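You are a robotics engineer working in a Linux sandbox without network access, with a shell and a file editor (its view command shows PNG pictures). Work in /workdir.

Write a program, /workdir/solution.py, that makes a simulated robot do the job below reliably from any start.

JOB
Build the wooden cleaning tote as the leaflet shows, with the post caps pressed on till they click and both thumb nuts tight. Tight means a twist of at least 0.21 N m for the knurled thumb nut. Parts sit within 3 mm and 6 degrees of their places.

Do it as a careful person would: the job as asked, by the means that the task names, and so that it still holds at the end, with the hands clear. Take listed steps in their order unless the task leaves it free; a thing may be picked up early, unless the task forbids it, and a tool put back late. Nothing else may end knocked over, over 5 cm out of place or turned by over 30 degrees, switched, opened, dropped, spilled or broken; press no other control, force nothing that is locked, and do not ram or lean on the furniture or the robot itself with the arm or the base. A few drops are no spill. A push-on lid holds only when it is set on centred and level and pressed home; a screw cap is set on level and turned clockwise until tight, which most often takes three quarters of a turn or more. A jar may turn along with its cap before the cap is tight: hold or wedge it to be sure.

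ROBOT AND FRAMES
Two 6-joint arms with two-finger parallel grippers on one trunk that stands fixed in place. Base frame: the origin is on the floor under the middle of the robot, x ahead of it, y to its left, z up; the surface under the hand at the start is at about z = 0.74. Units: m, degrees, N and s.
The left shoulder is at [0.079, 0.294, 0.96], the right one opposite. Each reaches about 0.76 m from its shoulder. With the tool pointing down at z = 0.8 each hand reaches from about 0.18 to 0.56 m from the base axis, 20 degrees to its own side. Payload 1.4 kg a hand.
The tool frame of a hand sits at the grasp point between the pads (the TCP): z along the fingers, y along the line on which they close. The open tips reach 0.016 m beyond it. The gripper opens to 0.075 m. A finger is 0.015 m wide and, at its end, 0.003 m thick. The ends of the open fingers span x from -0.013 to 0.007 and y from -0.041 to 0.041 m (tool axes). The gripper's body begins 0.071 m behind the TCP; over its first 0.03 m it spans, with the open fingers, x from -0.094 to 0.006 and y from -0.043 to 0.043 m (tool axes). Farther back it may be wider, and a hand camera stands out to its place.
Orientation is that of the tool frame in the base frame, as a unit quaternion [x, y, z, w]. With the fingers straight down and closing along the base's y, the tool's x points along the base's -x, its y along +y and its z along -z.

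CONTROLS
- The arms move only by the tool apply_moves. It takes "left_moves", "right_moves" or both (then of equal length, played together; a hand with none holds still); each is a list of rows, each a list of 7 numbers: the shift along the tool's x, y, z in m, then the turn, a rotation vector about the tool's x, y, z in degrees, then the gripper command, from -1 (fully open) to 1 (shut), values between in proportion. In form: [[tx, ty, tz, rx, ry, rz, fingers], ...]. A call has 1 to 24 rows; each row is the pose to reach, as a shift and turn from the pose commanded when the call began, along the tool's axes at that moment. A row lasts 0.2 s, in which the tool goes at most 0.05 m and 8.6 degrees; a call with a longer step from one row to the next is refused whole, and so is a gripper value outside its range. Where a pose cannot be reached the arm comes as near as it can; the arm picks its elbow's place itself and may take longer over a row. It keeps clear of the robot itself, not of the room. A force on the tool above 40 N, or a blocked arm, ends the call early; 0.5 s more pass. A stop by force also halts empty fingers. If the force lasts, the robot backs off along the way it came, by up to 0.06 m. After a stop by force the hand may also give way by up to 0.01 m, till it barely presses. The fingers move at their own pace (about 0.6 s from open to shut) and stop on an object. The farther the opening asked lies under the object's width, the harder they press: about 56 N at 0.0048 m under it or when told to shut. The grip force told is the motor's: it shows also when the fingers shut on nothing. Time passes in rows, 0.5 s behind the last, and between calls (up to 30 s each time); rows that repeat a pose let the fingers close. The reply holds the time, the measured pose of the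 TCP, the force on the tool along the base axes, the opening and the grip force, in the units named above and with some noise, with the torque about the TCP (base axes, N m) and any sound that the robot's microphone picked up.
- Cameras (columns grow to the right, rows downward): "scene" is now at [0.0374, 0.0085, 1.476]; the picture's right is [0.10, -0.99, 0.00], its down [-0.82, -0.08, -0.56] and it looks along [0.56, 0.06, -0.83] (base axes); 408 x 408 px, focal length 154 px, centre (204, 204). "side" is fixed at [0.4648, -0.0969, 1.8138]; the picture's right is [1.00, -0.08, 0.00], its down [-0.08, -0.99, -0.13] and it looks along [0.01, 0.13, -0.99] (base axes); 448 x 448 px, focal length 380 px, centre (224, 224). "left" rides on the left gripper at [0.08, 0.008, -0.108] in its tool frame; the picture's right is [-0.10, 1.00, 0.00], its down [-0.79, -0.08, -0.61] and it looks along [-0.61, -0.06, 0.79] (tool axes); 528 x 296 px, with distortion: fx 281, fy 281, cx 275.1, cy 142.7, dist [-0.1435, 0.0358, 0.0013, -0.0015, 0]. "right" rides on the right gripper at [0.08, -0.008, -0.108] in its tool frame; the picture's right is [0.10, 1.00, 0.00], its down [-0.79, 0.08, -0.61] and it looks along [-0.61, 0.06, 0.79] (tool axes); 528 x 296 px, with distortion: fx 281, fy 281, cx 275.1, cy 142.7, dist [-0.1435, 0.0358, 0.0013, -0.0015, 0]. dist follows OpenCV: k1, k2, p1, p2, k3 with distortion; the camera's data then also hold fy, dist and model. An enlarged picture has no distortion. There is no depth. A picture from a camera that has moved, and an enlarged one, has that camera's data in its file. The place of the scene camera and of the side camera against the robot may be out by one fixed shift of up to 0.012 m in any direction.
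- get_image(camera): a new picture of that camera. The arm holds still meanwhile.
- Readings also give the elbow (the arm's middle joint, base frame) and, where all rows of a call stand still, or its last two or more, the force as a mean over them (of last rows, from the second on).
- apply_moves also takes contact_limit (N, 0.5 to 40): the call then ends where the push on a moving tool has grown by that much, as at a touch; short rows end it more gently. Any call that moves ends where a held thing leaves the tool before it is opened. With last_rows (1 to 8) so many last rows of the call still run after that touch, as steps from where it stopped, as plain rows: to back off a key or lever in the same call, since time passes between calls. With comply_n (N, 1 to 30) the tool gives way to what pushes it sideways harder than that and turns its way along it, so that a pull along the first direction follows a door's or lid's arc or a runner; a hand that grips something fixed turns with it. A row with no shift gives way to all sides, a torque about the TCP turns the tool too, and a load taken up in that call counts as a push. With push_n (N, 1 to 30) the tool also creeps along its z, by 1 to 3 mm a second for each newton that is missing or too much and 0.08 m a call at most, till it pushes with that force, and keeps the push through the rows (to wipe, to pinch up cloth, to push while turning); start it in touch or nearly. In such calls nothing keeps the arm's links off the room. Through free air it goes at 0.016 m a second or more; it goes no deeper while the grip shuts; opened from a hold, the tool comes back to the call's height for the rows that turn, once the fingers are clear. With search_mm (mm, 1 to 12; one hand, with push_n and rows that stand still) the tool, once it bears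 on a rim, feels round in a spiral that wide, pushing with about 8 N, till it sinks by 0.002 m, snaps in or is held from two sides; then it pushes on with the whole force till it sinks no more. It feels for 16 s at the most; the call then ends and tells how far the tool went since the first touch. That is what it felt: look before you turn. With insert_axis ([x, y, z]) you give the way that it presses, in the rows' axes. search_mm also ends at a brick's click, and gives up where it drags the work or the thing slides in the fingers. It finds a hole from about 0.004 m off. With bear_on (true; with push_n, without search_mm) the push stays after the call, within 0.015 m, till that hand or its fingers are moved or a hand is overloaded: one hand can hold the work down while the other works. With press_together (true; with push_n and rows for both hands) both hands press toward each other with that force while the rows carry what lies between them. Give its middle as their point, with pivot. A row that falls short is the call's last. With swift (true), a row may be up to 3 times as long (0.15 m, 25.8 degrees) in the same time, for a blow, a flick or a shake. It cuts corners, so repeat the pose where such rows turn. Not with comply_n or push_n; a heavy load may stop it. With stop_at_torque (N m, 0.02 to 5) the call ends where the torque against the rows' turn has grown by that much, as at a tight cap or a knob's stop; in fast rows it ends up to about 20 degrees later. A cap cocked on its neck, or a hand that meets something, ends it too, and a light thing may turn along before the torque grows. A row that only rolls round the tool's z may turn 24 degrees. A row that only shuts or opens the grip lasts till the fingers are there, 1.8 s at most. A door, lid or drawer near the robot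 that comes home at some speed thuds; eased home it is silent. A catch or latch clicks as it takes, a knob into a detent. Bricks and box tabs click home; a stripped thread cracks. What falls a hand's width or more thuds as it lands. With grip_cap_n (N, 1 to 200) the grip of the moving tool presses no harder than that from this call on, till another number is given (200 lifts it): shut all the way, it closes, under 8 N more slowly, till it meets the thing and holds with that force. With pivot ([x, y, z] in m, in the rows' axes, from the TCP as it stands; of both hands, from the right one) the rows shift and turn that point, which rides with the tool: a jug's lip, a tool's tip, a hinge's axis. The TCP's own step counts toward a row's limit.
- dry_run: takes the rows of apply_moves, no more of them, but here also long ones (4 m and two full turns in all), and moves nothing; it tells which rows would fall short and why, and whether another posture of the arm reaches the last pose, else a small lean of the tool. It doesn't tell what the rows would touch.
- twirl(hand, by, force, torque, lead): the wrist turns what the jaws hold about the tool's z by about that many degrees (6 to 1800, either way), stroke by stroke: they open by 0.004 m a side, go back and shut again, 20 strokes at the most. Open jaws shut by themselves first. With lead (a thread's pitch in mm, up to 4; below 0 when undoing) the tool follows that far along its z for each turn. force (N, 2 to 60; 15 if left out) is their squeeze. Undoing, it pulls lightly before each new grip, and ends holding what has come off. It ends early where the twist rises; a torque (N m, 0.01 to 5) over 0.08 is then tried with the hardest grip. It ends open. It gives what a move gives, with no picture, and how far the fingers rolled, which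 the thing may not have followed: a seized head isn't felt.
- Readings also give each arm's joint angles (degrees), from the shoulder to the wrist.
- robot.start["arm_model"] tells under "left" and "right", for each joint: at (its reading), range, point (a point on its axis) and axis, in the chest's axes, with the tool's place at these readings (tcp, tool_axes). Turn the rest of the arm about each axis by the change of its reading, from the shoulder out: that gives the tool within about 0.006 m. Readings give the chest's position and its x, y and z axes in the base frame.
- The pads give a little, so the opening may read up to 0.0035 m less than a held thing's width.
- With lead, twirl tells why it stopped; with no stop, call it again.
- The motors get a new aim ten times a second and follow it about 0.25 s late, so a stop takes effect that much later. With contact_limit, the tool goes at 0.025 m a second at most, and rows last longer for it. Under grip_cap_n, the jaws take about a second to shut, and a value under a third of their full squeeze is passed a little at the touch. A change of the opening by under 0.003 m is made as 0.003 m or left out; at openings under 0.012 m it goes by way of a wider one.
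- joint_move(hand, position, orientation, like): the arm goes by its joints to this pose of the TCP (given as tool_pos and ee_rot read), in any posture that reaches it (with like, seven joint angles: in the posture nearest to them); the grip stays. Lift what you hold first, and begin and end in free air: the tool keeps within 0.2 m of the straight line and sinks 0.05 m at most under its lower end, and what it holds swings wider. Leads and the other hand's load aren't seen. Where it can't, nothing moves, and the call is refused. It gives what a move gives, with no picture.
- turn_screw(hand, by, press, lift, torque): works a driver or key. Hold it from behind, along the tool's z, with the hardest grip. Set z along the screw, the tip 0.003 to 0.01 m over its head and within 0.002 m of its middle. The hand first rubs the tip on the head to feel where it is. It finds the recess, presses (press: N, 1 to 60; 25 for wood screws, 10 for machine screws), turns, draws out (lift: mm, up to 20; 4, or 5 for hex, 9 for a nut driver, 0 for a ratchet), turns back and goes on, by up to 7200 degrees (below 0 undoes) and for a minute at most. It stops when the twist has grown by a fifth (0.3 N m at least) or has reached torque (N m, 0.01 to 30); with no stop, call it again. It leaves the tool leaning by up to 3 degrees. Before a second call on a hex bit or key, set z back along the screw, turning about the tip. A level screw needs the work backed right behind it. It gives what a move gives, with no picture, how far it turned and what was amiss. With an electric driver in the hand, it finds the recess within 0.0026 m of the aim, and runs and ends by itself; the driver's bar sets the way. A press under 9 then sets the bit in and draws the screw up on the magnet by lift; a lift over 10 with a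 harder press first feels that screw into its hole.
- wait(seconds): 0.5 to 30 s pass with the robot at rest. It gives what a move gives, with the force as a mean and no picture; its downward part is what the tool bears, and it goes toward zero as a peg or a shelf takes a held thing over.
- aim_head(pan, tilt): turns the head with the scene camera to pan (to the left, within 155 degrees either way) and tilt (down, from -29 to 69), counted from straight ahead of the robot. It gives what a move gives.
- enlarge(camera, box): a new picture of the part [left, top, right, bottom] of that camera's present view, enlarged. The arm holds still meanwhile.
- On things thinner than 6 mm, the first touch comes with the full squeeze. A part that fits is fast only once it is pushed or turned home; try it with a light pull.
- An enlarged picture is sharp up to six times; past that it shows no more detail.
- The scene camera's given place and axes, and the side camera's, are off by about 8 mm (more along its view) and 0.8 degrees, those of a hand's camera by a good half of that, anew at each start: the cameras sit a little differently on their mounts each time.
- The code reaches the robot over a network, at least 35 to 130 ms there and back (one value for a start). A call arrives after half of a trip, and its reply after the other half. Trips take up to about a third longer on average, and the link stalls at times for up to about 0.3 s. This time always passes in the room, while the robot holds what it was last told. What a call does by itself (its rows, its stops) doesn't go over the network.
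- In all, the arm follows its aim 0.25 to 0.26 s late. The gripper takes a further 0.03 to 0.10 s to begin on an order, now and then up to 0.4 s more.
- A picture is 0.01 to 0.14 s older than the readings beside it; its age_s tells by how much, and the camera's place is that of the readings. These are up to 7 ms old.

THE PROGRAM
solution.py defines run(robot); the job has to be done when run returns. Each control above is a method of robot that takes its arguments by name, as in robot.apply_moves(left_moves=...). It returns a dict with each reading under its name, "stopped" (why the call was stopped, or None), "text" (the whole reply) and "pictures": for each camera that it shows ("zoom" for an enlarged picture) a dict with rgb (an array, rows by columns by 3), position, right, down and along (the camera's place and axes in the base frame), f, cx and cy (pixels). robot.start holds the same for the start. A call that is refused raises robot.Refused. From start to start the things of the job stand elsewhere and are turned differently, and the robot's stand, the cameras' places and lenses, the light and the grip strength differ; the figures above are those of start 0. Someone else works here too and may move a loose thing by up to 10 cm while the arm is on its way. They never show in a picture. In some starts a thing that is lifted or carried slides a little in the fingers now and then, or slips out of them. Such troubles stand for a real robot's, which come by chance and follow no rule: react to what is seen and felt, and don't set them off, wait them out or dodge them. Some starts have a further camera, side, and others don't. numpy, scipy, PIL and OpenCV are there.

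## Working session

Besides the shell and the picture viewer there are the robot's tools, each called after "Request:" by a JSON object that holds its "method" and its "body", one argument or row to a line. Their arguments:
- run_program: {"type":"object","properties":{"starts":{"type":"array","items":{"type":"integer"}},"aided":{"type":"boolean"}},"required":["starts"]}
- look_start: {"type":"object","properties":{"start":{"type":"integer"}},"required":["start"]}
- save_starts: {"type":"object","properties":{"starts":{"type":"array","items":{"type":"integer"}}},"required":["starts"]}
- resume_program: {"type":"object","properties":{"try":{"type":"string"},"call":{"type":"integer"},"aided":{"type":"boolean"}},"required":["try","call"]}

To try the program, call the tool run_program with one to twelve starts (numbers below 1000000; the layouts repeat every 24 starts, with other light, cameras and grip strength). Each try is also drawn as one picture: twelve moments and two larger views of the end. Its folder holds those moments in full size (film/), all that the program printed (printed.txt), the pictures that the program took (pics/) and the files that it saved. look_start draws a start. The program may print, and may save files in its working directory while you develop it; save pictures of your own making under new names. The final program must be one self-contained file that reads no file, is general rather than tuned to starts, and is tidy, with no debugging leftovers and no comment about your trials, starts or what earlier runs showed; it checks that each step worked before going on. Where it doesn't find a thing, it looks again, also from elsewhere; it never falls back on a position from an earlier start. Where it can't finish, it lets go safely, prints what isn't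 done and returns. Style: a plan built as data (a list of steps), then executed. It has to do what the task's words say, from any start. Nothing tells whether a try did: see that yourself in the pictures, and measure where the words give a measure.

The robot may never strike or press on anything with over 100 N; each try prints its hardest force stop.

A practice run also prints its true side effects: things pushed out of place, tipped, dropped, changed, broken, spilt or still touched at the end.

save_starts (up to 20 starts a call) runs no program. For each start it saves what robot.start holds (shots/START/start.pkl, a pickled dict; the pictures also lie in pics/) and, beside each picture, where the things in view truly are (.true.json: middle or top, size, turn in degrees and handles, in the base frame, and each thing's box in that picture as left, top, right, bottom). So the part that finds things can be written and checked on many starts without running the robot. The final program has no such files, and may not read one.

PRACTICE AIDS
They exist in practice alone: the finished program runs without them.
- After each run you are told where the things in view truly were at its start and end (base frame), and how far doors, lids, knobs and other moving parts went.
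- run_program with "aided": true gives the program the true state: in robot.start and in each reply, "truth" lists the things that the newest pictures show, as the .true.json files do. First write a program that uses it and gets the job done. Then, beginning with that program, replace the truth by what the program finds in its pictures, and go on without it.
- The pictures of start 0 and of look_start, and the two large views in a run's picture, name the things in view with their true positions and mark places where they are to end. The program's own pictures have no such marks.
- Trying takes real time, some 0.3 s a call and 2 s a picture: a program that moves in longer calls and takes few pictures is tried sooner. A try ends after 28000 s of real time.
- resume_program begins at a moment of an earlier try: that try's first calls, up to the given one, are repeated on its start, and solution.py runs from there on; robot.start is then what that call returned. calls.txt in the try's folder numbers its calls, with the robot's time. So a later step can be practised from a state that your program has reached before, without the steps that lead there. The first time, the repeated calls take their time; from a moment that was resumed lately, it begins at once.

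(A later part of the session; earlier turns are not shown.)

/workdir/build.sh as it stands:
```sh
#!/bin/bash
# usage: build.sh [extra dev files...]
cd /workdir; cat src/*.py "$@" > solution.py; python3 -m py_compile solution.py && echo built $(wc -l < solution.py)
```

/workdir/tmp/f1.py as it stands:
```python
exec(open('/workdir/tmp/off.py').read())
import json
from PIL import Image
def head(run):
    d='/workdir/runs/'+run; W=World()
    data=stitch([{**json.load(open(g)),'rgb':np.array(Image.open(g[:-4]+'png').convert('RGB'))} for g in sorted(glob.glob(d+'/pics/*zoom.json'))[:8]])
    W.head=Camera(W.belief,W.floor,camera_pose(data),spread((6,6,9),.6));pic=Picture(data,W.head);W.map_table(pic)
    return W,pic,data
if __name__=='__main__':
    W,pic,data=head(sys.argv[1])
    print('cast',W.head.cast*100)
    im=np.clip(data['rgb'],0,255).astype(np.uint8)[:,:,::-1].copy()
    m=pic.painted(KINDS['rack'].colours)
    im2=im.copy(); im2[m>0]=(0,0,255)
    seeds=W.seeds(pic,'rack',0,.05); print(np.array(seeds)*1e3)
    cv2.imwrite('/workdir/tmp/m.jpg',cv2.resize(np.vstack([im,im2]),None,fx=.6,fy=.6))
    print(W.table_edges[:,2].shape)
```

```bash
cd /workdir; cat src/60_choose.py
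```

```text
# ----------------------------------------------------------------- choices

def hold(tilt, pad, lowest):
    """The tool's pose on a part: a point (x, z) of the pads on the part's axis, the fingertips at a height."""
    T = pointing(np.zeros(3), 0, tilt * DEG) @ shift(-pad[0] * MM, 0, -pad[1] * MM)
    tips = apply(T, np.array([(7, 0, 16), (-4, 0, 15)]) * MM)
    return raised(T, lowest * MM - tips[:, 2].min())


def turns(count):
    return turn("z", np.arange(count) * 2 * np.pi / count)


def tilt_cost(holds):
    return (np.arccos(np.clip(-holds[:, 2, 2], -1, 1)) / (30 * DEG)) ** 2


def rolls(kind, rim):
    """Holds, with their landings, that move an overturned cap or nut as it lies or roll it towards upright.

    The hand cannot lean through a full quarter turn over the table, so the part tips the last degrees by itself.
    """
    rests = [rest.T for rest in KINDS[kind].rests]
    for after, before in zip(rests, rests[1:]):
        rolled = raised(after, 1.2 * MM) @ turn("y", 9 * DEG)
        for yaw, tilt, landing in ((0, -36, rolled), (180, 45, rolled), (0, 0, before)):
            grasp = pose(rot=before[:3, :3].T) @ pointing(np.zeros(3), yaw * DEG, tilt * DEG) @ shift(-MM, 0, -10 * MM)
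            yield raised(grasp, rim * MM), inverse(rests[0]) @ landing


class Handling:
    """How a kind of part is taken and put in.  Sizes are given in mm.

    The first `exact` holds serve for assembly, the rest for moving it about; each has a landing, the pose
    in which it sets the part down as seen from the upright one.  Entry is the height over its seat at which
    the part meets its opening, release the greatest at which it may be let go.
    """

    def __init__(self, width, opening, lift, entry, release, symmetry, two_sided, holds, exact, rolling=()):
        self.width, self.opening, self.lift, self.entry, self.release = np.array(
            [width, opening, lift, entry, release]) * MM
        self.turns = turns(symmetry)
        self.alike = np.concatenate([self.turns, self.turns @ turn("x", np.pi)]) if two_sided else self.turns
        self.holds, self.landings = np.swapaxes([(T, np.eye(4)) for T in holds] + list(rolling), 0, 1)
        self.exact = exact


TILTS = (0, 15, -15, 30, -28, 42)
# Tilts, and places along a panel from which the hand's camera still sees its lower corner.
PANEL_HOLDS = ((0, -8), (15, -16), (30, -25), (-15, 0), (-30, 0))
HANDLING = {
    "post": Handling(24, 46, 50, 87, 8, 4, True, [hold(t, (-3, 2), 12) for t in (0, 15, 30, -15)]
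                     + [hold(t, (1, 9), 16) for t in (45, 60, -30, -45)], 4),
    "panel": Handling(4, 24, 85, 75, 52, 2, False,
                      [shift(x * MM) @ hold(t, (-3, 2), 13) for t, x in PANEL_HOLDS], 5),
    "cap": Handling(28, 50, 45, 7, 7, 24, False, [hold(t, (0, 9), -8) for t in TILTS], 2, rolls("cap", -2)),
    "nut": Handling(28, 50, 45, 9.5, 8, 24, False, [hold(t, (0, 9), -5) for t in TILTS], 2, rolls("nut", 1.5)),
    "bar": Handling(26, 48, 45, 25, 8, 2, True,
                    [shift(x) @ hold(t, (0, 9), -4.5) for x in (0, -0.04, 0.04, -0.06) for t in TILTS], 3),
}
PILLAR_OPENING, RAIL_OPENING = 0.04, 0.029
STROKE_STEP, SHORTEST_STROKE = 7.5 * DEG, 6
DEAD_END = 12
# Turns of the tool about its pads, for parts that it cannot meet squarely; they turn along as the fingers shut.
SKEWS = np.array([shift(z=9 * MM) @ turn("x", a * DEG) @ turn("z", b * DEG) @ shift(z=-9 * MM)
                  for a in (0, -13, 13) for b in (0, -13, 13)])

# A way to carry a part: its grasp (the tool in the part's frame) and the hold that this amounts to.
Carry = namedtuple("Carry", "cost arm thing grasp hold")
NO_CARRY = Carry(np.inf, None, None, None, None)
# A way to move a fixture: its grasp, the poses that it passes, and the loose parts in its way.
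Haul = namedtuple("Haul", "cost arm grasp path blockers")


def outline(shape, T):
    """Points round the area that a shape covers, seen from above; T may be a stack of poses."""
    (x0, y0, _), (x1, y1, _) = shape.bounds()
    corners = np.array([(x0, y0, 0), (x1, y0, 0), (x1, y1, 0), (x0, y1, 0)])
    return apply(T, np.linspace(corners, np.roll(corners, -1, 0), 8, endpoint=False).reshape(-1, 3))[..., :2]


class Ground:
    """A map of the distance to the nearest of some convex areas, and to the table's edge if that is given."""

    CORNER, CELL = np.array([0.0, -0.8]), 2 * MM

    def __init__(self, areas, table_edges=None):
        free = np.ones((800, 450), np.uint8)
        if table_edges is not None:
            places = np.stack(np.meshgrid(np.arange(450), np.arange(800)), -1) * self.CELL + self.CORNER
            free[(places @ table_edges[:, :2].T + table_edges[:, 2]).max(-1) > 0.02] = 0
        for points in areas:
            cv2.fillConvexPoly(free, cv2.convexHull(self.cells(points.reshape(-1, 2))), 0)
        self.distances = cv2.distanceTransform(free, cv2.DIST_L2, 5) * self.CELL

    def cells(self, points):
        return np.round((points - self.CORNER) / self.CELL).astype(np.int32)

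    def clearance(self, points):
        """The least distance over the last but one axis of the points."""
        cells = np.clip(self.cells(points), 0, (449, 799))
        return self.distances[cells[..., 1], cells[..., 0]].min(-1)


def grid(xs, ys, yaws):
    """Poses on the table, by place and heading."""
    x, y = np.meshgrid(xs, ys)
    return shift(x.reshape(-1, 1), y.reshape(-1, 1)) @ turn("z", np.asarray(yaws))


class Planner:
    """Chooses arms, grasps and places by the effort that they take.

    Areas in `reserved` are kept free, and grasps in `setbacks` have failed before.
    """

    def __init__(self, world, arms):
        self.world, self.arms = world, arms
        self.reserved, self.setbacks = [], []

    @contextmanager
    def keeping_free(self, area):
        self.reserved.append(area)
        try:
            yield
        finally:
            self.reserved.pop()

    def qualms(self, side, T):
        """A cost for each earlier failure of an arm at about these tool poses."""
        return sum(1.5 * (norm(T[..., :3, 3] - U[:3, 3]) < 0.012) * ((T * U)[..., :3, :3].sum((-1, -2)) > 2.85)
                   for failed, U in self.setbacks if failed == side)

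    def loose(self, kind=None, colour=None):
        """The known parts that are still to be put in; one whose colour has not been seen may have any."""
        return [t for t in self.world.things if t.kind in HANDLING and t.known() and t.parent is not self.world.base
                and kind in (None, t.kind) and (colour is None or t.colour in (None, colour))]

    def strewn(self):
        return [part for part in self.loose() if part.parent is self.world.table]

    def picks(self, arm, thing, skews=SKEWS[:1], where=None, but=(), extra=()):
        """For each hold the least effort of taking a part, and the grasp for that.

        The part may be thought elsewhere, some things away, and extra (shape, pose) obstacles there.
        """
        way, where = HANDLING[thing.kind], self.world.squared(thing) if where is None else where
        T = where @ way.alike[:, None] @ way.holds[:, None, None] @ skews
        square = np.broadcast_to((np.abs(T[..., :1, 2, 1]) < 0.12) & (T[..., :1, 2, 2] < -0.4), T.shape[:3])
        tips = apply(T, np.vstack(finger_points(FINGER_BACK[1:2], way.opening)) * MM)[..., 2].min(-1)
        T = raised(T, np.maximum(self.world.table.world()[2, 3] + 2.2 * MM - tips, 0))
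        space = Space(self.world, arm.tool, way.opening, but=[thing, *but])
        space.obstacles += extra
        cost = np.full(square.shape, np.inf)
        cost[square] = space.effort(T[square], np.array([0, 0.2, 0.5, 1]) * way.lift)
        cost = (cost + self.qualms(arm.side, T) + 12 * norm(skews[:, :3, :3] - np.eye(3)).sum(1)).reshape(len(T), -1)
        best = T.reshape(len(T), -1, 4, 4)[np.arange(len(T)), cost.argmin(1)]
        return cost.min(1) + tilt_cost(way.holds) + 15 * np.abs(way.holds[:, 0, 3]), inverse(where) @ best

    def easiest_pick(self, part, **supposing):
        options = [Carry(cost, arm, part, grasp, None) for arm in self.arms
                   for cost, grasp in zip(*self.picks(arm, part, SKEWS, **supposing))]
        return min(options, key=lambda carry: carry.cost)

    def hemmed_in(self, seats):
        """The parts that would be hard to get at beside the finished tote."""
        base, parts = self.world.base, self.strewn()
        tote = [(KINDS[seat.kind].shape, base.world() @ seat.T) for seat in seats]
        near = [part for part in parts if norm(part.world()[:2, 3] - base.world()[:2, 3]) < 0.33]
        return [part for part in near if self.easiest_pick(part, but=parts, extra=tote).cost
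                > 0.7 + self.easiest_pick(part, but=[*parts, base, *self.world.children(base)]).cost]

    def hindrance(self, part):
        """The thing that has to make way for a part to be taken, if any helps, and the area that the hand needs."""
        base, place = self.world.base, part.world()[:2, 3]
        near = sorted((t for t in self.strewn() if t is not part and norm(t.world()[:2, 3] - place) < 0.2),
                      key=lambda t: norm(t.world()[:2, 3] - place))
        tote = [base, *self.world.children(base)]
        for groups in ([[t] for t in near], [near, tote], [near + tote]):
            options = [(self.easiest_pick(part, but=group), group[0]) for group in groups if group]
            carry, thing = min(options, key=lambda option: option[0].cost, default=(NO_CARRY, None))
            if np.isfinite(carry.cost):
                space = carry.arm.space(HANDLING[part.kind].opening)
                centres = space.centres(backward(carry.arm.side, part.world() @ carry.grasp))
                return thing, centres[centres[:, 2] < TABLE_Z + 0.2, :2]
        return None, None

    def placings(self, arm, seat, holds, part=None):
        """For each hold the least effort of putting a part in its seat, and the turn in the seat for that."""
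        way = HANDLING[seat.kind]
        place, grasps = self.world.fixture(seat).world() @ seat.T, way.turns[None] @ holds[:, None]
        space, top = Space(self.world, arm.tool, way.width + 0.016, but=[part]), way.entry + 0.025
        cost = np.maximum(space.effort(place @ grasps, np.linspace(way.release, top, 4), 0.012),
                          np.min([space.reach(place @ offsets[0] @ grasps, [top]) for offsets in seat.ways_in], 0) / 2)
        cost += np.minimum(space.effort(place @ grasps, [8 * MM], 0.012), 1)
        return cost.min(1), way.turns[cost.argmin(1)]

    def seat_costs(self, arm, seat):
        way = HANDLING[seat.kind]
        return np.r_[self.placings(arm, seat, way.holds[:way.exact])[0], np.full(len(way.holds) - way.exact, np.inf)]

    def carry(self, seat, parts):
        """The easiest way to bring one of some parts straight to a seat."""
        found = [NO_CARRY]
        for arm in self.arms:
            placing = self.seat_costs(arm, seat)
            for thing in parts if np.isfinite(placing).any() else ():
                picking, grasps = self.picks(arm, thing)
                k = np.argmin(picking + placing)
                found.append(Carry(picking[k] + placing[k], arm, thing, grasps[k], HANDLING[seat.kind].holds[k]))
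        return min(found, key=lambda carry: carry.cost)

    def spots(self, thing):
        """Free poses on the table for a part, by place and by twelve headings, and a cost for their lack of room."""
        others = [footprint(t) for t in self.world.things if t.known() and t is not thing and t.kind != "stand"
                  and not isinstance(t.parent, Tool)]
        ground = Ground(others + self.reserved, self.world.table_edges)
        T = grid(np.arange(0.27, 0.59, 0.02), np.arange(-0.56, 0.57, 0.025), np.arange(12) * 30 * DEG)
        room = ground.clearance(outline(thing.shape, T))
        cost = np.where(room > 0.022, 2 * np.maximum(1 - room / 0.06, 0) ** 2, np.inf)
        some = np.isfinite(cost).any(1)
        return self.world.table.world() @ T[some] @ KINDS[thing.kind].rests[0].T, cost[some]

    def going_on(self, thing, spot, later):
        """The effort of taking a part on from where it comes to rest; `later` has each arm's further cost by hold."""
        rest = nearest_rest(thing.kind, spot)
        where = self.world.table.world() @ planar(spot @ inverse(rest.T)) @ rest.T
        upright = rest is KINDS[thing.kind].rests[0]
        return min(DEAD_END, *((self.picks(arm, thing, where=where)[0] + (later[arm] if upright else 0)).min()
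                               for arm in self.arms))

    def ferry(self, thing, seat=None, held=None):
        """A way to set a part on a free spot from which it can go on to a seat, and its pose there."""
        way = HANDLING[thing.kind]
        spots, spot_costs = self.spots(thing)
        onward, later, options = np.full(spot_costs.shape, np.inf), {}, []
        for arm in self.arms:
            space = arm.space(way.opening, [thing])
            reach = np.array([space.reach(spots @ T, (0, way.lift)) for T in way.landings @ way.holds])
            later[arm] = self.seat_costs(arm, seat) if seat else np.where(np.arange(len(reach)) < way.exact, 0, np.inf)
            onward = np.minimum(onward, (reach + (later[arm] + tilt_cost(way.holds))[:, None, None]).min(0))
            if held is None:
                options += [(Carry(cost, arm, thing, grasp, T), landing, costs) for cost, grasp, T, landing, costs
                            in zip(*self.picks(arm, thing, SKEWS), way.holds, way.landings, reach) if np.isfinite(cost)]
            elif held is arm:
                T = inverse(thing.T)
                landing = way.landings[(way.holds * T)[:, :3, :3].sum((1, 2)).argmax()]
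                options.append((Carry(0, arm, thing, T, T), landing, space.reach(spots @ landing @ T, (0, way.lift))))
        step = max(1, 12 // len(way.turns))
        onward = np.minimum(np.min([np.roll(onward, k, 1) for k in range(0, 12, step)], 0), DEAD_END)
        spot_costs = spot_costs + 2 * norm(spots[..., :2, 3] - thing.world()[:2, 3])
        guesses = np.array([carry.cost + costs for carry, _, costs in options] + [spot_costs + np.inf])
        guesses += spot_costs + onward
        best, best_spot = NO_CARRY, None
        for _ in range(40):
            k, *at = np.unravel_index(guesses.argmin(), guesses.shape)
            if guesses.min() >= best.cost - 0.2:
                break
            carry, spot = options[k][0], spots[tuple(at)] @ options[k][1]
            space = Space(self.world, carry.arm.tool, way.opening, but=[thing])
            setting = space.effort((spot @ carry.hold)[None], (0, way.lift / 2, way.lift))[0]
            going_on = self.going_on(thing, spot, later)
            cost = carry.cost + spot_costs[tuple(at)] + setting + going_on
            if cost < best.cost:
                best, best_spot = carry._replace(cost=cost), spot
            around = norm(spots[:, 0, :2, 3] - spot[:2, 3]) < 0.04
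            guesses[:, around] += min(max(going_on - onward[tuple(at)], 0), 1)
            guesses[k, around, at[1]] += 1
        return best, best_spot

    def supply(self, seat, parts):
        """The easiest way to get one of some parts to a seat: a carry, and a spot if it goes by way of one."""
        options = [(self.carry(seat, parts), None)]
        if options[0][0].cost > 2 and seat.kind != "panel":
            options += [self.ferry(part, seat) for part in parts]
        return min(options, key=lambda option: option[0].cost + 0.8 * (option[1] is not None))

    def haul(self, fixture, goal, grasps, opening, handle=None):
        """The easiest way to move the base or the rack along the table to a goal."""
        world, start = self.world, fixture.world()
        path = np.array([between(start, goal, share) for share in np.linspace(0, 1, 9)])
        fixed = [t for t in world.things if t.known() and t.kind in ("base", "rack", "leaflet") and t is not fixture]
        swept = outline(fixture.shape, path)
        room = Ground([footprint(t) for t in fixed]).clearance(swept)
        if room.min() < min(0.02, room[0] - 3 * MM, room[-1] - 3 * MM) or room[1:].min() <= 0:
            return Haul(np.inf, None, None, path, [])
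        lane, here = Ground([swept[k:k + 2] for k in range(8)]), Ground(swept[:1])
        blockers = [t for t in self.strewn()
                    if lane.clearance(footprint(t)) < np.clip(here.clearance(footprint(t)) - 3 * MM, MM, 0.018)]
        found = []
        for arm in self.arms:
            space = arm.space(opening, [handle])
            cost = np.max([space.reach(T @ grasps, (0, 0.04)) for T in path[::2]], 0) + tilt_cost(grasps)
            cost += self.qualms(arm.side, start @ grasps)
            easy = np.argsort(cost)[:12]
            cost = cost[easy] + space.effort(start @ grasps[easy], (0, 0.02, 0.04, 0.06), 0.01)
            found.append(Haul(cost.min() / 2 + 1.5 * len(blockers), arm, grasps[easy[cost.argmin()]], path, blockers))
        return min(found, key=lambda haul: haul.cost)

    def best_haul(self, fixture, goals, costs, *how):
        """Tries the goals from the cheapest on, while a better sum may still come."""
        best = Haul(np.inf, None, None, None, [])
        for k in np.argsort(costs)[:150]:
            if costs[k] >= best.cost:
                break
            haul = self.haul(fixture, goals[k], *how)
            if haul.cost + costs[k] < best.cost:
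                best = haul._replace(cost=haul.cost + costs[k])
        if best.arm is None:
            raise Trouble(f"there is no way to move the {fixture.kind}")
        return best

    def reach_costs(self, arm, kind, poses, heights):
        """The least strain of holding a part at each of some poses, in any hold that serves for assembly."""
        way, space = HANDLING[kind], arm.space()
        holds = way.holds[:way.exact]
        return np.min([space.reach(poses[:, None] @ way.turns[::1 + len(way.turns) // 20] @ T, heights).min(1) + cost
                       for T, cost in zip(holds, tilt_cost(holds))], 0)

    def work_costs(self, poses, seats):
        """How hard it is to fill the seats with the base at each of some poses."""
        total = np.zeros(len(poses))
        for seat in reversed(seats):
            ok, way, costs = np.isfinite(total), HANDLING[seat.kind], []
            parts = np.array([t.world() for t in self.loose(seat.kind, seat.colour)]).reshape(-1, 4, 4)
            for arm in self.arms:
                away = np.isinf(self.reach_costs(arm, seat.kind, parts, (0,))).mean() if len(parts) else 0
                fetching = (np.inf if away > 0.8 else 8 * away) if seat.kind == "panel" else away
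                costs.append(fetching + self.reach_costs(arm, seat.kind, poses[ok] @ seat.T, (0, way.entry + 0.03)))
            total[ok] += np.min(costs, 0)
        return total

    def base_haul(self, seats):
        """How to bring the base to where the arms can work on it; None if it stands well."""
        world, start = self.world, self.world.base.world()
        goals = world.table.world() @ grid(np.arange(0.32, 0.5, 0.015), np.arange(-0.22, 0.23, 0.02),
                                           heading(start) + np.arange(-90, 91, 15) * DEG).reshape(-1, 4, 4)
        fixed = [footprint(t) for t in world.things if t.known() and t.kind in ("rack", "leaflet")]
        room = Ground(fixed + self.reserved, world.table_edges).clearance(outline(world.base.shape, goals))
        goals, room = goals[room > 0.022], room[room > 0.022]
        costs = self.work_costs(goals, seats) + 3 * np.maximum(1 - room / 0.05, 0) ** 2
        costs += 3 * norm(goals[:, :2, 3] - start[:2, 3]) + 0.5 * np.abs(wrap(heading(goals) - heading(start)))
        grasps = np.concatenate([shift(x * MM, y * MM) @ turns(12) @ hold(tilt, (-3, 2), 124)
                                 for x, y in MIDDLES for tilt in (0, 15, 30, 45, 60)])
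        haul = self.best_haul(world.base, goals, costs, grasps, PILLAR_OPENING)
        in_the_way = Ground(self.reserved[1:]).clearance(outline(world.base.shape, start)) < 0.015
        return haul if in_the_way or haul.cost + 1 < self.work_costs(start[None], seats)[0] else None

    def rack_haul(self):
        """How to move the rack by one of its panels; None if all of them are within reach."""
        rack, way = self.world.rack, HANDLING["panel"]
        panels, start = self.world.children(rack), rack.world()
        moves = grid(np.arange(-0.2, 0.06, 0.0125), np.arange(-0.08, 0.081, 0.02), np.arange(-10, 11, 10) * DEG)
        goals = (shift(*start[:3, 3]) @ moves @ pose(rot=start[:3, :3])).reshape(-1, 4, 4)
        goals = np.concatenate([start[None], goals])
        costs = np.min([np.max([self.reach_costs(arm, "panel", goals @ panel.seat, (0, way.lift + 0.01))
                                for panel in panels], 0) for arm in self.arms], 0)
        nearest = np.min([(goals @ panel.seat)[:, 0, 3] for panel in panels], 0)
        costs += 150 * np.maximum(0.238 - nearest, 0)
        if costs[0] < 2:
            return None, None
        room = Ground([], self.world.table_edges).clearance(np.clip(outline(rack.shape, goals), (0.27, -1), (0.58, 1)))
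        costs = np.where(room > 0.015, costs + 12 * norm(goals[:, :2, 3] - start[:2, 3]), np.inf)
        costs += 3 * np.abs(wrap(heading(goals) - heading(start)))
        handle = min(panels, key=lambda panel: abs(panel.world()[0, 3] - 0.29))
        grasps = (handle.T @ way.turns[:, None] @ way.holds).reshape(-1, 4, 4)
        return self.best_haul(rack, goals, costs, grasps, way.opening, handle), handle

    def rack_return(self, home):
        """How to push the empty rack back to where it stood, by a pair of its rails."""
        steps = np.arange(-2, 3) * 0.0125
        moves = grid(steps, steps, np.arange(-8, 9, 8) * DEG).reshape(-1, 4, 4)
        costs = 100 * norm(moves[:, :2, 3]) + 3 * np.abs(heading(moves))
        goals = shift(*home[:3, 3]) @ moves @ pose(rot=home[:3, :3])
        grasps = np.concatenate([shift(0, y * MM) @ turns(2) @ hold(tilt, (0, 9), 15)
                                 for y in RACK_SLOTS for tilt in TILTS[:5]])
        return self.best_haul(self.world.rack, goals, costs, grasps, RAIL_OPENING)

    def stroke(self, arm, seat, hold):
        """The longest run of clockwise turns about a nut's seat that an arm can make with a hold."""
        base, way, offsets = self.world.base, HANDLING["nut"], turns(round(2 * np.pi / STROKE_STEP))[::-1]
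        T = base.world() @ seat.T @ offsets @ hold
        space = Space(self.world, arm.tool, way.opening, but=[base, arm.load(), *self.world.children(base)])
        easy, open_above = space.effort(T, (0, way.entry)) < 1.5, space.effort(T, [way.entry + 0.025]) < 3
        spans = [np.roll(easy, -k).argmin() * open_above[k] for k in range(len(T))]
        return np.roll(offsets, -np.argmax(spans), 0)[:max(spans)]

    def views(self, arm, point):
        """Tool poses from which the hand's camera sees a point, with their effort."""
        T = np.concatenate([pointing(point, np.arange(24) * 15 * DEG, tilt * DEG)
                            @ shift(distance * np.sin(angle) - 0.08, 0, 0.108 - distance * np.cos(angle))
                            for tilt in (-20, 0, 15, 30) for distance in (0.27, 0.34) for angle in (0.35, 0.55)])
        cost = arm.space(FULL_GAP).effort(T, wanted=0.06) + 20 * np.maximum(TABLE_Z + 0.16 - T[:, 2, 3], 0)
        back = inverse(self.world.stand.world())
        cost[STAND.hides((back @ T @ arm.mount)[:, :3, 3], apply(back, point), 0.01)] = np.inf
        return T[cost < 2.5], cost[cost < 2.5]
```

```bash
cd /workdir; cat src/75_insert.py; cat src/50_arm.py
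```

```text
class Insertion:
    """Puts the part that an arm holds into its seat."""

    DOUBT = SEATED

    def __init__(self, job, arm, seat):
        self.job, self.world, self.arm, self.seat = job, job.world, arm, seat
        self.part, self.way = arm.load(), HANDLING[seat.kind]
        self.fixture, self.entry = job.world.fixture(seat), self.way.entry
        self.turn = job.planner.placings(arm, seat, inverse(self.part.T)[None], self.part)[1][0]
        low, high = self.part.shape.bounds()
        self.feet = np.array([(x * (high[0] - high[1]), 0, low[2]) for x in (-1, 1)])
        self.sag = np.eye(4)

    def goal(self, height, offset=np.eye(4)):
        """The tool's pose with the part at a height over its seat."""
        return self.fixture.world() @ self.seat.T @ raised(offset, height) @ self.turn @ inverse(self.part.T)

    def command(self, height, offset=np.eye(4)):
        return self.sag @ self.arm.aim(self.goal(height, offset))

    def points(self):
        return apply(self.part.T, self.feet)

    def height(self):
        return self.arm.miss(self.goal(0), self.points())[:, 2].mean()

    def sight(self):
        """Measures the part against its fixture in one enlarged picture."""
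        world, arm = self.world, self.arm
        picture = arm.look(apply(self.part.world(), self.feet).mean(0), self.part.shape.ball()[1] + 0.03)
        self.job.check_load(arm, picture)
        self.fixture.loosen(resting_spread(self.fixture.T, 0.3, 0.1))
        if not world.track(picture, self.fixture):
            raise Trouble(f"the {self.fixture.kind} cannot be made out")

    def approach(self):
        arm, height = self.arm, self.entry + 0.025
        self.job.use(arm)
        space = arm.space()
        offsets = min(self.seat.ways_in, key=lambda way: space.effort(np.array([self.goal(height, T) for T in way])).sum())
        arm.travel(self.goal(height, offsets[0]))
        self.fixture.loosen(resting_spread(self.fixture.T, 0.7, 0.5))
        if not self.world.track(arm.look(), self.fixture):
            raise Trouble(f"the {self.fixture.kind} is not where it was")
        self.sight()
        for offset in [*offsets, np.eye(4)]:
            height = max(height - 0.009, self.entry + 8 * MM)
            arm.glide(self.goal(height, offset), GENTLE)
            arm.settle(self.goal(height, offset), self.points(), 1.2 * MM, 3 * MM, 4)

    def line_up(self):
        """Holds the part just over its opening, and notes how far the command has to lead for that."""
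        self.sight()
        self.arm.settle(self.goal(self.entry + 4 * MM), self.points(), 0.6 * MM, 1.5 * MM)
        self.sag = self.arm.command @ inverse(self.arm.aim(self.goal(self.height())))

    def wiggle(self, radius):
        """Offsets that lead round a circle and twist to and fro."""
        angles = np.linspace(0, 2 * np.pi, 12, endpoint=False)
        twist = min(radius / self.part.shape.bounds()[1][0], 3 * DEG)
        return [*(shift(radius * np.cos(angles), radius * np.sin(angles)) @ turn("z", twist * np.sin(2 * angles)))]

    def lower(self, floor, stalls):
        """Lowers the part to a height under a light push: centred till it is in, wiggled wherever it sticks."""
        aimed, stalled = self.height(), 0
        while self.height() > floor + 1.5 * MM and stalled <= stalls:
            before = self.height()
            guided = not stalled and before < self.entry - 4 * MM
            target = min(before - 8 * MM, max(before - 0.017, floor - 5 * MM) if guided else np.inf)
            offsets = self.wiggle((0.4 + 0.8 * stalled) * MM) if stalled else []
            if before > self.entry - 1.5 * MM:
                self.sag = shift(*-0.8 * self.arm.miss(self.goal(0), self.points()).mean(0)[:2]) @ self.sag
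            self.arm.send([self.command(h) for h in np.linspace(aimed, target, 4)[1:]]
                          + [self.command(target, offset) for offset in offsets + [np.eye(4)]])
            aimed, stalled = target, 0 if self.height() < before - 3.5 * MM else stalled + 1
            if offsets:
                self.fixture.loosen(resting_spread(self.fixture.T, 0.8, 0.5))
        return self.height() <= floor + 1.5 * MM

    def lowest(self):
        """How far down the hand takes the part."""
        return 0

    def put_in(self):
        """One attempt from just over the opening; True if the part can be let go."""
        if self.lower(self.entry - 7 * MM, 3):
            self.lower(self.lowest(), 2)
        return self.height() < self.way.release + 3 * MM

    def ease_off(self):
        self.arm.follow([self.command(self.height() - MM)], GENTLE)

    def hand_over(self, height=0.0):
        """From now on the part belongs to its fixture."""
        self.part.seat = self.seat.T
        self.part.attach(self.fixture, self.seat.T @ raised(self.turn, height), self.DOUBT)

    def holds_fast(self):
        """Tries the part with a light pull."""
        self.ease_off()
        height = self.height()
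        self.arm.follow([self.command(height + 0.014)], GENTLE)
        return self.height() < height + 4.5 * MM

    def run(self):
        self.approach()
        for _ in range(2):
            self.line_up()
            if self.put_in():
                return self.finish()
            self.arm.follow([self.command(self.entry + 9 * MM)], GENTLE)
        raise Trouble(f"the {self.seat.kind} does not go in")

    def finish(self):
        self.ease_off()
        self.hand_over()
        self.job.let_go(self.arm, self.way.width + 0.016)
        self.verify()

    def verify(self):
        self.job.check_seat(self.arm, self.part)


class PanelInsertion(Insertion):
    """Where the hand has no room to go along, a panel slides the rest of the way by itself."""

    def lowest(self):
        heights = np.arange(self.way.release, -MM, -2 * MM)
        space = Space(self.world, self.arm.tool, self.way.width + 0.016, but=[self.part])
        room = space.room(backward(self.arm.side, np.array([self.goal(h) for h in heights])))[0]
        return max(heights[room < 8 * MM], default=5 * MM)


class Shelving(Insertion):
    """Stands a panel in a slot of the rack."""

    DOUBT = spread((3, 1, 0.3), (2, 0.3, 1))

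    def __init__(self, job, arm, seat):
        super().__init__(job, arm, seat)
        self.entry = 0.02

    def approach(self):
        self.job.use(self.arm)
        self.arm.travel(self.goal(self.way.lift + 0.01))
        self.sight()
        for height in (0.06, self.entry + 0.012):
            self.arm.glide(self.goal(height), GENTLE)
            self.arm.settle(self.goal(height), self.points(), 1.5 * MM, 3 * MM, 4)

    def put_in(self):
        self.lower(3 * MM, 3)
        return self.height() < 0.013

    def verify(self):
        self.job.inspect(self.arm, self.part)


class CapInsertion(Insertion):
    """A cap is pressed, harder step by step, till it is heard to snap home."""

    def put_in(self):
        arm = self.arm
        arm.snapped = False
        self.lower(1.5 * MM, 1)
        for _ in range(12):
            if arm.snapped or arm.reply[arm.side + "_ft_force"][2] > 22 or self.height() < -4 * MM:
                break
            arm.send([raised(arm.command, -3 * MM)] * 2)
        return arm.snapped or self.holds_fast()

    def verify(self):
        if not self.arm.snapped:
            self.job.check_seat(self.arm, self.part)


class NutInsertion(Insertion):
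    """A nut is set on its stud and given a first turn under a light push."""

    def __init__(self, job, arm, seat):
        super().__init__(job, arm, seat)
        stroke = job.planner.stroke(arm, seat, inverse(self.part.T))
        if len(stroke) < SHORTEST_STROKE:
            raise Trouble("the wrist has no room to turn the nut")
        self.turn, self.stroke = stroke[0], inverse(stroke[0]) @ stroke

    def put_in(self):
        """Where the arm's reach ends midway, the nut may have caught its thread and is not lifted."""
        self.lower(self.entry - 2.7 * MM, 2)
        height, first = self.height(), self.turn
        with suppress(OutOfReach):
            self.arm.send([self.command(height - 6 * MM, T) for T in self.stroke])
            self.turn = self.stroke[-1] @ first
            if self.height() > self.entry - 1.2 * MM and not self.holds_fast():
                self.turn = first
                self.arm.send([self.command(height + 0.01, T) for T in self.stroke[::-1]])
                return False
        self.turn = turn("z", heading(inverse(self.fixture.world() @ self.seat.T) @ self.part.world()))
        return True

    def finish(self):
        with suppress(OutOfReach):
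            self.ease_off()
        self.hand_over(self.height())
        self.arm.grip(self.way.opening)


class Tightening:
    """Runs a started nut down its stud by strokes of the wrist, till it takes the twist."""

    PITCH, STOP, PROOF = 1.25 * MM, 0.3, 0.42

    def __init__(self, job, seat):
        self.job, self.world, self.seat, self.way = job, job.world, seat, HANDLING["nut"]
        self.nut = self.world.occupant(seat)
        options = [(arm, T, job.planner.stroke(arm, seat, T)) for arm in job.arms
                   for T in raised(self.way.holds[:2], 2 * MM)]
        self.arm, self.hold, self.stroke = max(
            options, key=lambda option: len(option[2]) - 6 * option[0].parked - 16 * tilt_cost(option[1][None])[0])
        if len(self.stroke) < SHORTEST_STROKE:
            raise Trouble("the wrist has no room to turn the nut")
        self.sag = np.eye(4)

    def height(self):
        return self.nut.T[2, 3] - self.seat.T[2, 3]

    def goal(self, offset, lift=0.0):
        return self.world.base.world() @ self.seat.T @ raised(offset, self.height() + lift) @ self.hold

    def commands(self, offsets, lift):
        return [self.sag @ self.arm.aim(self.goal(T, lift)) for T in offsets]

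    def angle(self):
        """How far the hand has come in its stroke."""
        return (0.3 - heading(self.arm.tool.world() @ inverse(self.goal(self.stroke[0])))) % (2 * np.pi) - 0.3

    def sight(self):
        world, picture = self.world, self.arm.look(self.nut.world()[:3, 3], 0.05)
        world.base.loosen(resting_spread(world.base.T, 1, 1))
        self.nut.loosen(spread((0, 0, 0.5), 0))
        if not world.track(picture, world.base):
            raise Trouble("the base cannot be made out")
        if not world.observe(picture, self.nut, slacks=[spread((0, 0, 3), 0)]):
            self.arm.rise(HOVER)
            self.job.check_seat(self.arm, self.nut, self.way.entry)
            raise Trouble("the nut is hard to make out")

    def approach(self):
        arm = self.arm
        self.job.use(arm)
        arm.opening = self.way.opening
        if norm(arm.miss(self.goal(self.stroke[0]), PAD)).max() < 0.02:
            arm.rise(0.025)
        arm.travel(self.goal(self.stroke[0], 0.026))
        self.world.track(arm.look(), self.world.base)
        self.sight()
        arm.settle(self.goal(self.stroke[0], 0.022), PAD, 2 * MM, 4 * MM)
        arm.glide(self.goal(self.stroke[0], MM), GENTLE)

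    def prove(self):
        """Turns on by small steps; True once the nut is felt to bear plainly more than the twist that is asked."""
        first = self.angle()
        for angle in np.arange(first, min(first + 60 * DEG, (len(self.stroke) - 1) * STROKE_STEP), 1.5 * DEG):
            self.arm.send(self.commands([self.stroke[0] @ turn("z", -angle - 1.5 * DEG)] * 3, -3 * MM))
            if self.arm.twist() > self.PROOF:
                return True
        return False

    def turn_once(self):
        """Grips the nut, turns it as far as the wrist goes and comes back open; True if it is tight."""
        arm, start = self.arm, self.goal(self.stroke[0])
        arm.settle(start, PAD, MM, 1.5 * MM, 3)
        self.sag = arm.command @ inverse(arm.aim(start))
        arm.grip(0)
        if not arm.holds(self.way.width):
            raise Trouble("the nut is not in the fingers")
        tight = arm.send(self.commands(self.stroke, -3 * MM), self.STOP) and self.height() < 5 * MM and self.prove()
        reached = self.stroke[0] @ turn("z", -self.angle())
        arm.send(self.commands([reached], 0))
        arm.grip(self.way.opening)
        if not tight:
            arm.send(self.commands(self.stroke[max(0, int(self.angle() / STROKE_STEP))::-1], MM))
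        return tight

    def run(self):
        self.approach()
        heights, patience = [self.height()], int(3 * 2 * np.pi / (len(self.stroke) * STROKE_STEP))
        while not self.turn_once():
            self.sight()
            heights.append(self.height())
            if len(heights) > patience and heights[-patience - 1] - heights[-1] < 0.8 * self.PITCH:
                raise Trouble("the nut does not run down its stud")
        self.arm.rise(HOVER)


INSERTIONS = {"panel": PanelInsertion, "cap": CapInsertion, "nut": NutInsertion}


# --------------------------------------------------------------------- arm

FULL_GAP = 0.075
PARKED = np.array([85, -3, 108, 75, 0, 0]) * DEG
FAST, STEADY, GENTLE = 0.15, 0.06, 0.025


class Arm:
    """Moves one arm and takes its pictures.  Poses are true ones unless they are called read or commanded."""

    def __init__(self, robot, world, side):
        self.robot, self.world, self.side = robot, world, side
        self.reply = robot.start
        self.command = self.read()
        self.opening = self.gap()
        self.parked = self.snapped = False
        self.tool = Tool(world.belief, side, backward(side, self.command))
        self.mount = inverse(self.command) @ camera_pose(robot.start["pictures"][side])
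        self.camera = Camera(world.belief, self.tool, self.mount, spread((3, 3, 5.5), 0.3))

    def read(self):
        turned = Rotation.from_quat(self.reply[self.side + "_ee_rot"]).as_matrix()
        return pose(self.reply[self.side + "_tool_pos"], turned)

    def gap(self):
        return self.reply[self.side + "_finger_gap"]

    def twist(self):
        """The torque about the vertical that resists a clockwise turn."""
        return self.reply[self.side + "_torque"][2]

    def load(self):
        return next(iter(self.world.children(self.tool)), None)

    def holds(self, width):
        return self.opening == 0 and abs(self.gap() - width) < min(4 * MM, 0.6 * width)

    def space(self, gap=None, but=()):
        return Space(self.world, self.tool, self.gap() if gap is None else gap, self.load(), but)

    def aim(self, T):
        """What is read when the tool truly is at T."""
        q = backward(self.side, T)
        if not np.isfinite(q).all():
            raise OutOfReach("a place is out of reach")
        return forward(self.side, self.tool.as_read(q))

    def note(self, reply):
        self.reply, self.parked = reply, False
        self.snapped |= any(line.startswith("heard") and ("snap" in line or "click" in line)
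                            for line in reply["text"].splitlines())
        q = backward(self.side, self.read())
        if np.isfinite(q).all():
            self.tool.moved(q)

    def send(self, commands, torque=None):
        """Plays a row for each commanded pose, and more rows where a step is too long for one.

        With a torque, the rows end where the twist has grown by that much; the result tells whether they did.
        """
        fingers = float(np.clip(1 - 2 * self.opening / FULL_GAP, -1, 1))
        options, poses = {"stop_at_torque": torque} if torque else {}, []
        for A, B in zip([self.command, *commands], commands):
            step = to_twist(inverse(A) @ B)
            count = 1 + int(max(norm(step[:3]) / 0.04, norm(step[3:]) / (7.6 * DEG)))
            poses += [between(A, B, (k + 1) / count) for k in range(count)]
        for first in range(0, len(poses), 24):
            batch = poses[first:first + 24]
            twists = [to_twist(inverse(self.command) @ T) for T in batch]
            rows = [[*map(float, v[:3]), *map(float, v[3:] / DEG), fingers] for v in twists]
            self.note(self.robot.apply_moves(**{self.side + "_moves": rows}, **options))
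            stop, short = self.reply["stopped"], "out of reach" in self.reply["text"]
            self.command = self.read() if stop or short else batch[-1]
            if stop and torque and "torque" in stop:
                return True
            if stop:
                raise (Trouble if "left the tool" in stop else Blocked)("the arm was " + stop)
            if short:
                raise OutOfReach("the arm is at the end of its reach")
        return False

    def follow(self, commands, speed):
        """Leads the command through some poses, at one speed in m/s or one for each, starting and ending gently."""
        commands = [self.command, *commands]
        legs = np.array([to_twist(inverse(A) @ B) for A, B in zip(commands, commands[1:])])
        lengths = np.maximum(norm(legs[:, :3]), 0.25 * norm(legs[:, 3:])) + 1e-9
        marks = np.r_[0, np.cumsum(lengths / speed)]
        count = int(np.ceil(marks[-1] / 0.2)) + 2 * (lengths.sum() > 0.02)
        pace = np.minimum(np.minimum(np.arange(count) + 1, count - np.arange(count)), 3)
        places = np.interp(np.cumsum(pace) / pace.sum() * marks[-1], marks, np.arange(len(marks)))
        self.send([between(commands[k], commands[k + 1], t - k) for t in places for k in [min(int(t), len(legs) - 1)]])

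    def keep_up(self, most):
        """Takes the push off and gives up if the hand trails its command by more than friction explains."""
        if norm(self.command[:3, 3] - self.read()[:3, 3] - 3 * MM * UP) > most:
            self.follow([self.read()], STEADY)
            raise Trouble("something holds the hand back")

    def swing(self, q):
        """Goes round all that is known to a posture, the slower the less room there is."""
        space = self.space(max(self.gap(), self.opening))
        route = space.route(self.tool.true(self.tool.q), q)
        postures = np.linspace(route[:-1], route[1:], 11, axis=1)[:, 1:].reshape(-1, 6)
        self.command = self.read()
        self.follow(forward(self.side, self.tool.as_read(postures)), np.clip(4.5 * space.room(postures)[0], STEADY, FAST))
        self.keep_up(0.03)

    def travel(self, T):
        self.swing(self.tool.true(backward(self.side, self.aim(T))))

    def park(self):
        if not self.parked:
            self.swing(PARKED * (SIDES[self.side], 1, 1, 1, 1, 1))
            self.parked = True

    def glide(self, T, speed=STEADY):
        """Goes straight to T, by as much as the tool is away from it."""
        start = self.tool.world()
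        self.command = self.read()
        self.follow([self.aim(between(start, T, share)) for share in (0.25, 0.5, 0.75, 1)], speed)

    def rise(self, height, speed=STEADY):
        """Goes straight up, as far as the arm reaches and no nearer to anything overhead."""
        poses, space = raised(self.tool.world(), np.linspace(0, height, 12)), self.space()
        room = space.room(backward(self.side, poses))[0]
        blocked = np.isinf(space.reach(poses)) | ((room < 4 * MM) & (room < np.maximum.accumulate(room) - 4 * MM))
        with suppress(OutOfReach):
            self.glide(poses[blocked[1:].argmax() if blocked[1:].any() else -1], speed)

    def miss(self, T, points):
        """How far points that ride with the tool are from where they would be with the tool at T."""
        return apply(self.tool.world(), points) - apply(T, points)

    def settle(self, T, points, across, height, tries=6):
        """Works against sag and friction until the points are within the given distances of their places."""
        for _ in range(tries):
            miss = self.miss(T, points)
            if norm(miss[:, :2]).max() < across and np.abs(miss[:, 2]).max() < height:
                return True
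            with suppress(OutOfReach):
                self.send([self.command @ from_twist(0.75 * to_twist(inverse(self.read()) @ self.aim(T)))])
            self.keep_up(0.022)
        return False

    def grip(self, opening):
        self.opening = opening
        self.send([self.command])

    def snap(self, box=None):
        if box is None:
            data = self.robot.get_image(camera=self.side)["pictures"][self.side]
        else:
            data = self.robot.enlarge(camera=self.side, box=[int(v) for v in box])["pictures"]["zoom"]
        self.tool.moved(backward(self.side, camera_pose(data) @ inverse(self.mount)))
        return Picture(data, self.camera)

    def look(self, around=None, radius=0.0):
        """A picture with the hand masked out, enlarged around a point if one is given."""
        box = None
        if around is not None:
            lens = self.robot.start["pictures"][self.side]
            point = apply(inverse(self.camera.world()), around)
            size = np.array(lens["rgb"].shape[1::-1])
            half = size * np.clip(lens["f"] * radius / point[2] / size[1], 0.1, 0.5)
            middle = np.clip(point[:2] / point[2] * lens["f"] + (lens["cx"], lens["cy"]), half, size - half)
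            box = np.r_[middle - half, middle + half]
        picture = self.snap(box)
        tips = np.vstack([FINGER_BACK[:3], FINGER_FRONT[:4]])
        roots = np.vstack([FINGER_BACK[2:], FINGER_FRONT[3:], FINGER_ROOT, [(7, 0, -13)]])
        body = np.array([(x, y, z) for x, z in ((-60, -25), (-40, -100)) for y in (-100, 100)])
        for points in finger_points(tips, self.gap()) + finger_points(roots, self.gap()) + [body]:
            picture.cover(apply(inverse(self.camera.T), points * MM))
        return picture

    def find_fingers(self):
        """Learns where the camera sits on the hand."""
        for opening, box in ((0.008, (140, 80, 410, 230)), (0.037, (140, 80, 410, 230)), (FULL_GAP, None)):
            self.grip(opening)
            picture = self.snap(box)
            match = Fit(picture, fingers_shape(self.gap()), *self.world.belief.relative(self.tool, self.camera)[:2]).best()
            if match and match.score > 0.6:
                self.world.belief.update(self.tool, self.camera, match)
```

```bash
cd /workdir; ./build.sh tmp/hooks.py; cat tmp/f3.py | head -40; export OMP_NUM_THREADS=1; (timeout 400 python3 tmp/reh.py 0 1 2 3 4 5 > tmp/reh_a.txt 2>&1 &) ; timeout 400 python3 tmp/f3.py 0 > tmp/f3_a.txt 2>&1; tail -12 tmp/reh_a.txt | cut -c1-200; tail -30 tmp/f3_a.txt | cut -c1-200
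```

```text
built 2706
exec(open('/workdir/tmp/f1.py').read().split("if __name__")[0])
import re
runs={}
for d in sorted(glob.glob('/workdir/runs/*_start*')):
    z=sorted(glob.glob(d+'/pics/*zoom.json'))
    if len(z)>=8 and int(d.split('/')[-1][:3])>=7: runs[int(d.split('start')[1])]=d.split('/')[-1]
part=int(sys.argv[1])
for s,r in sorted(runs.items())[part::2]:
    if len(sys.argv)>2 and str(s) not in sys.argv[2:]: continue
    t=time.process_time(); W,pic,data=head(r); W.find_lost(pic); [W.observe(pic,p) for p in W.all('panel') if W.rack.known()]
    old=[(m[0],np.array(m[1].split(),float)) for m in re.findall(r'find (\w+) True \[(.*?)\]',open(f'/workdir/runs/{r}/out.txt').read().split('STEP calib')[0])]
    new=[(t.kind,t.world()[:3,3]*1e3) for t in W.things if t.parent is W.table]
    diff=[(k,p[:2].round()) for k,p in new if not any(k==j and norm((p-q)[:2])<5 for j,q in old)]
    ys=np.linspace(-.8,.8,161); on=ys[W.on_table(np.c_[ys*0+.45,ys])]
    print(s,'y %.2f %.2f'%(on[0],on[-1]),'missing',[t.kind for t in W.things if t.parent is None],'new',diff,''.join((p.colour or '?')[0] for p in W.all('panel')),'%.0fs'%(time.process_time()-t),flush=True)
0 OK   t 945 cpu 29 maxcost 2.4 putdowns 6 hauls ['b'] strokes ['30', '22']
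1 OK   t 1016 cpu 35 maxcost 1.8 putdowns 6 hauls ['r', 'b', 'r'] strokes ['24', '31']
2 OK   t 809 cpu 16 maxcost 2.5 putdowns 3 hauls ['b'] strokes ['19', '31']
3 OK   t 827 cpu 19 maxcost 2.6 putdowns 2 hauls ['b'] strokes ['16', '31']
4 OK   t 927 cpu 24 maxcost 4.6 putdowns 6 hauls ['r', 'b', 'r'] strokes ['20', '31']
5 OK   t 879 cpu 25 maxcost 1.5 putdowns 3 hauls ['b'] strokes ['24', '31']
0 y -0.47 0.69 missing [] new [('base', array([560., 208.])), ('leaflet', array([ 623., -140.]))] wbywwbw 20s
2 y -0.61 0.58 missing [] new [('base', array([400., -11.])), ('leaflet', array([ 604., -292.])), ('rack', array([434., 225.])), ('bar', array([628., -35.])), ('post', array([ 385., -200.])), ('post',
4 y -0.62 0.57 missing [] new [] wbwwybw 22s
6 y -0.51 0.65 missing [] new [('base', array([410.,  76.])), ('leaflet', array([ 535., -146.])), ('rack', array([402., 352.])), ('bar', array([259.,  62.]))] wbywwbw 24s
8 y -0.48 0.69 missing [] new [('leaflet', array([ 592., -192.]))] wbwwybw 24s
10 y -0.46 0.69 missing [] new [] wbywwbw 23s
12 y -0.58 0.61 missing [] new [('leaflet', array([ 596., -264.]))] wbwwybw 23s
14 y -0.52 0.68 missing [] new [('base', array([484., 113.])), ('leaflet', array([ 605., -175.])), ('rack', array([485., 380.])), ('bar', array([290.,  38.])), ('post', array([409., -69.])), ('post', 
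16 y -0.52 0.64 missing [] new [('base', array([497.,  45.])), ('leaflet', array([ 652., -187.])), ('rack', array([548., 275.]))] wbywwbw 25s
18 y -0.46 0.69 missing [] new [('base', array([493., 190.])), ('leaflet', array([ 631., -128.])), ('rack', array([507., 420.])), ('post', array([ 531., -227.])), ('post', array([ 530., -318.])), ('nu
20 y -0.59 0.60 missing [] new [('base', array([439., 119.])), ('leaflet', array([ 543., -257.])), ('rack', array([456., 347.])), ('bar', array([363., -98.])), ('post', array([ 258., -425.])), ('post'
22 y -0.52 0.64 missing [] new [('leaflet', array([ 604., -165.]))] wbwwybw 26s
24 y -0.48 0.69 missing [] new [('base', array([553., 207.])), ('leaflet', array([ 626., -140.])), ('rack', array([445., 404.])), ('bar', array([356.,  66.])), ('post', array([426.,  79.])), ('post', 
26 y -0.60 0.58 missing [] new [('leaflet', array([ 599., -287.]))] wbywwbw 27s
28 y -0.62 0.55 missing [] new [] wbwwybw 26s
30 y -0.51 0.69 missing [] new [('base', array([410.,  76.])), ('leaflet', array([ 537., -144.])), ('post', array([ 481., -202.])), ('nut', array([ 344., -441.])), ('cap', array([ 282., -279.])), ('ca
```

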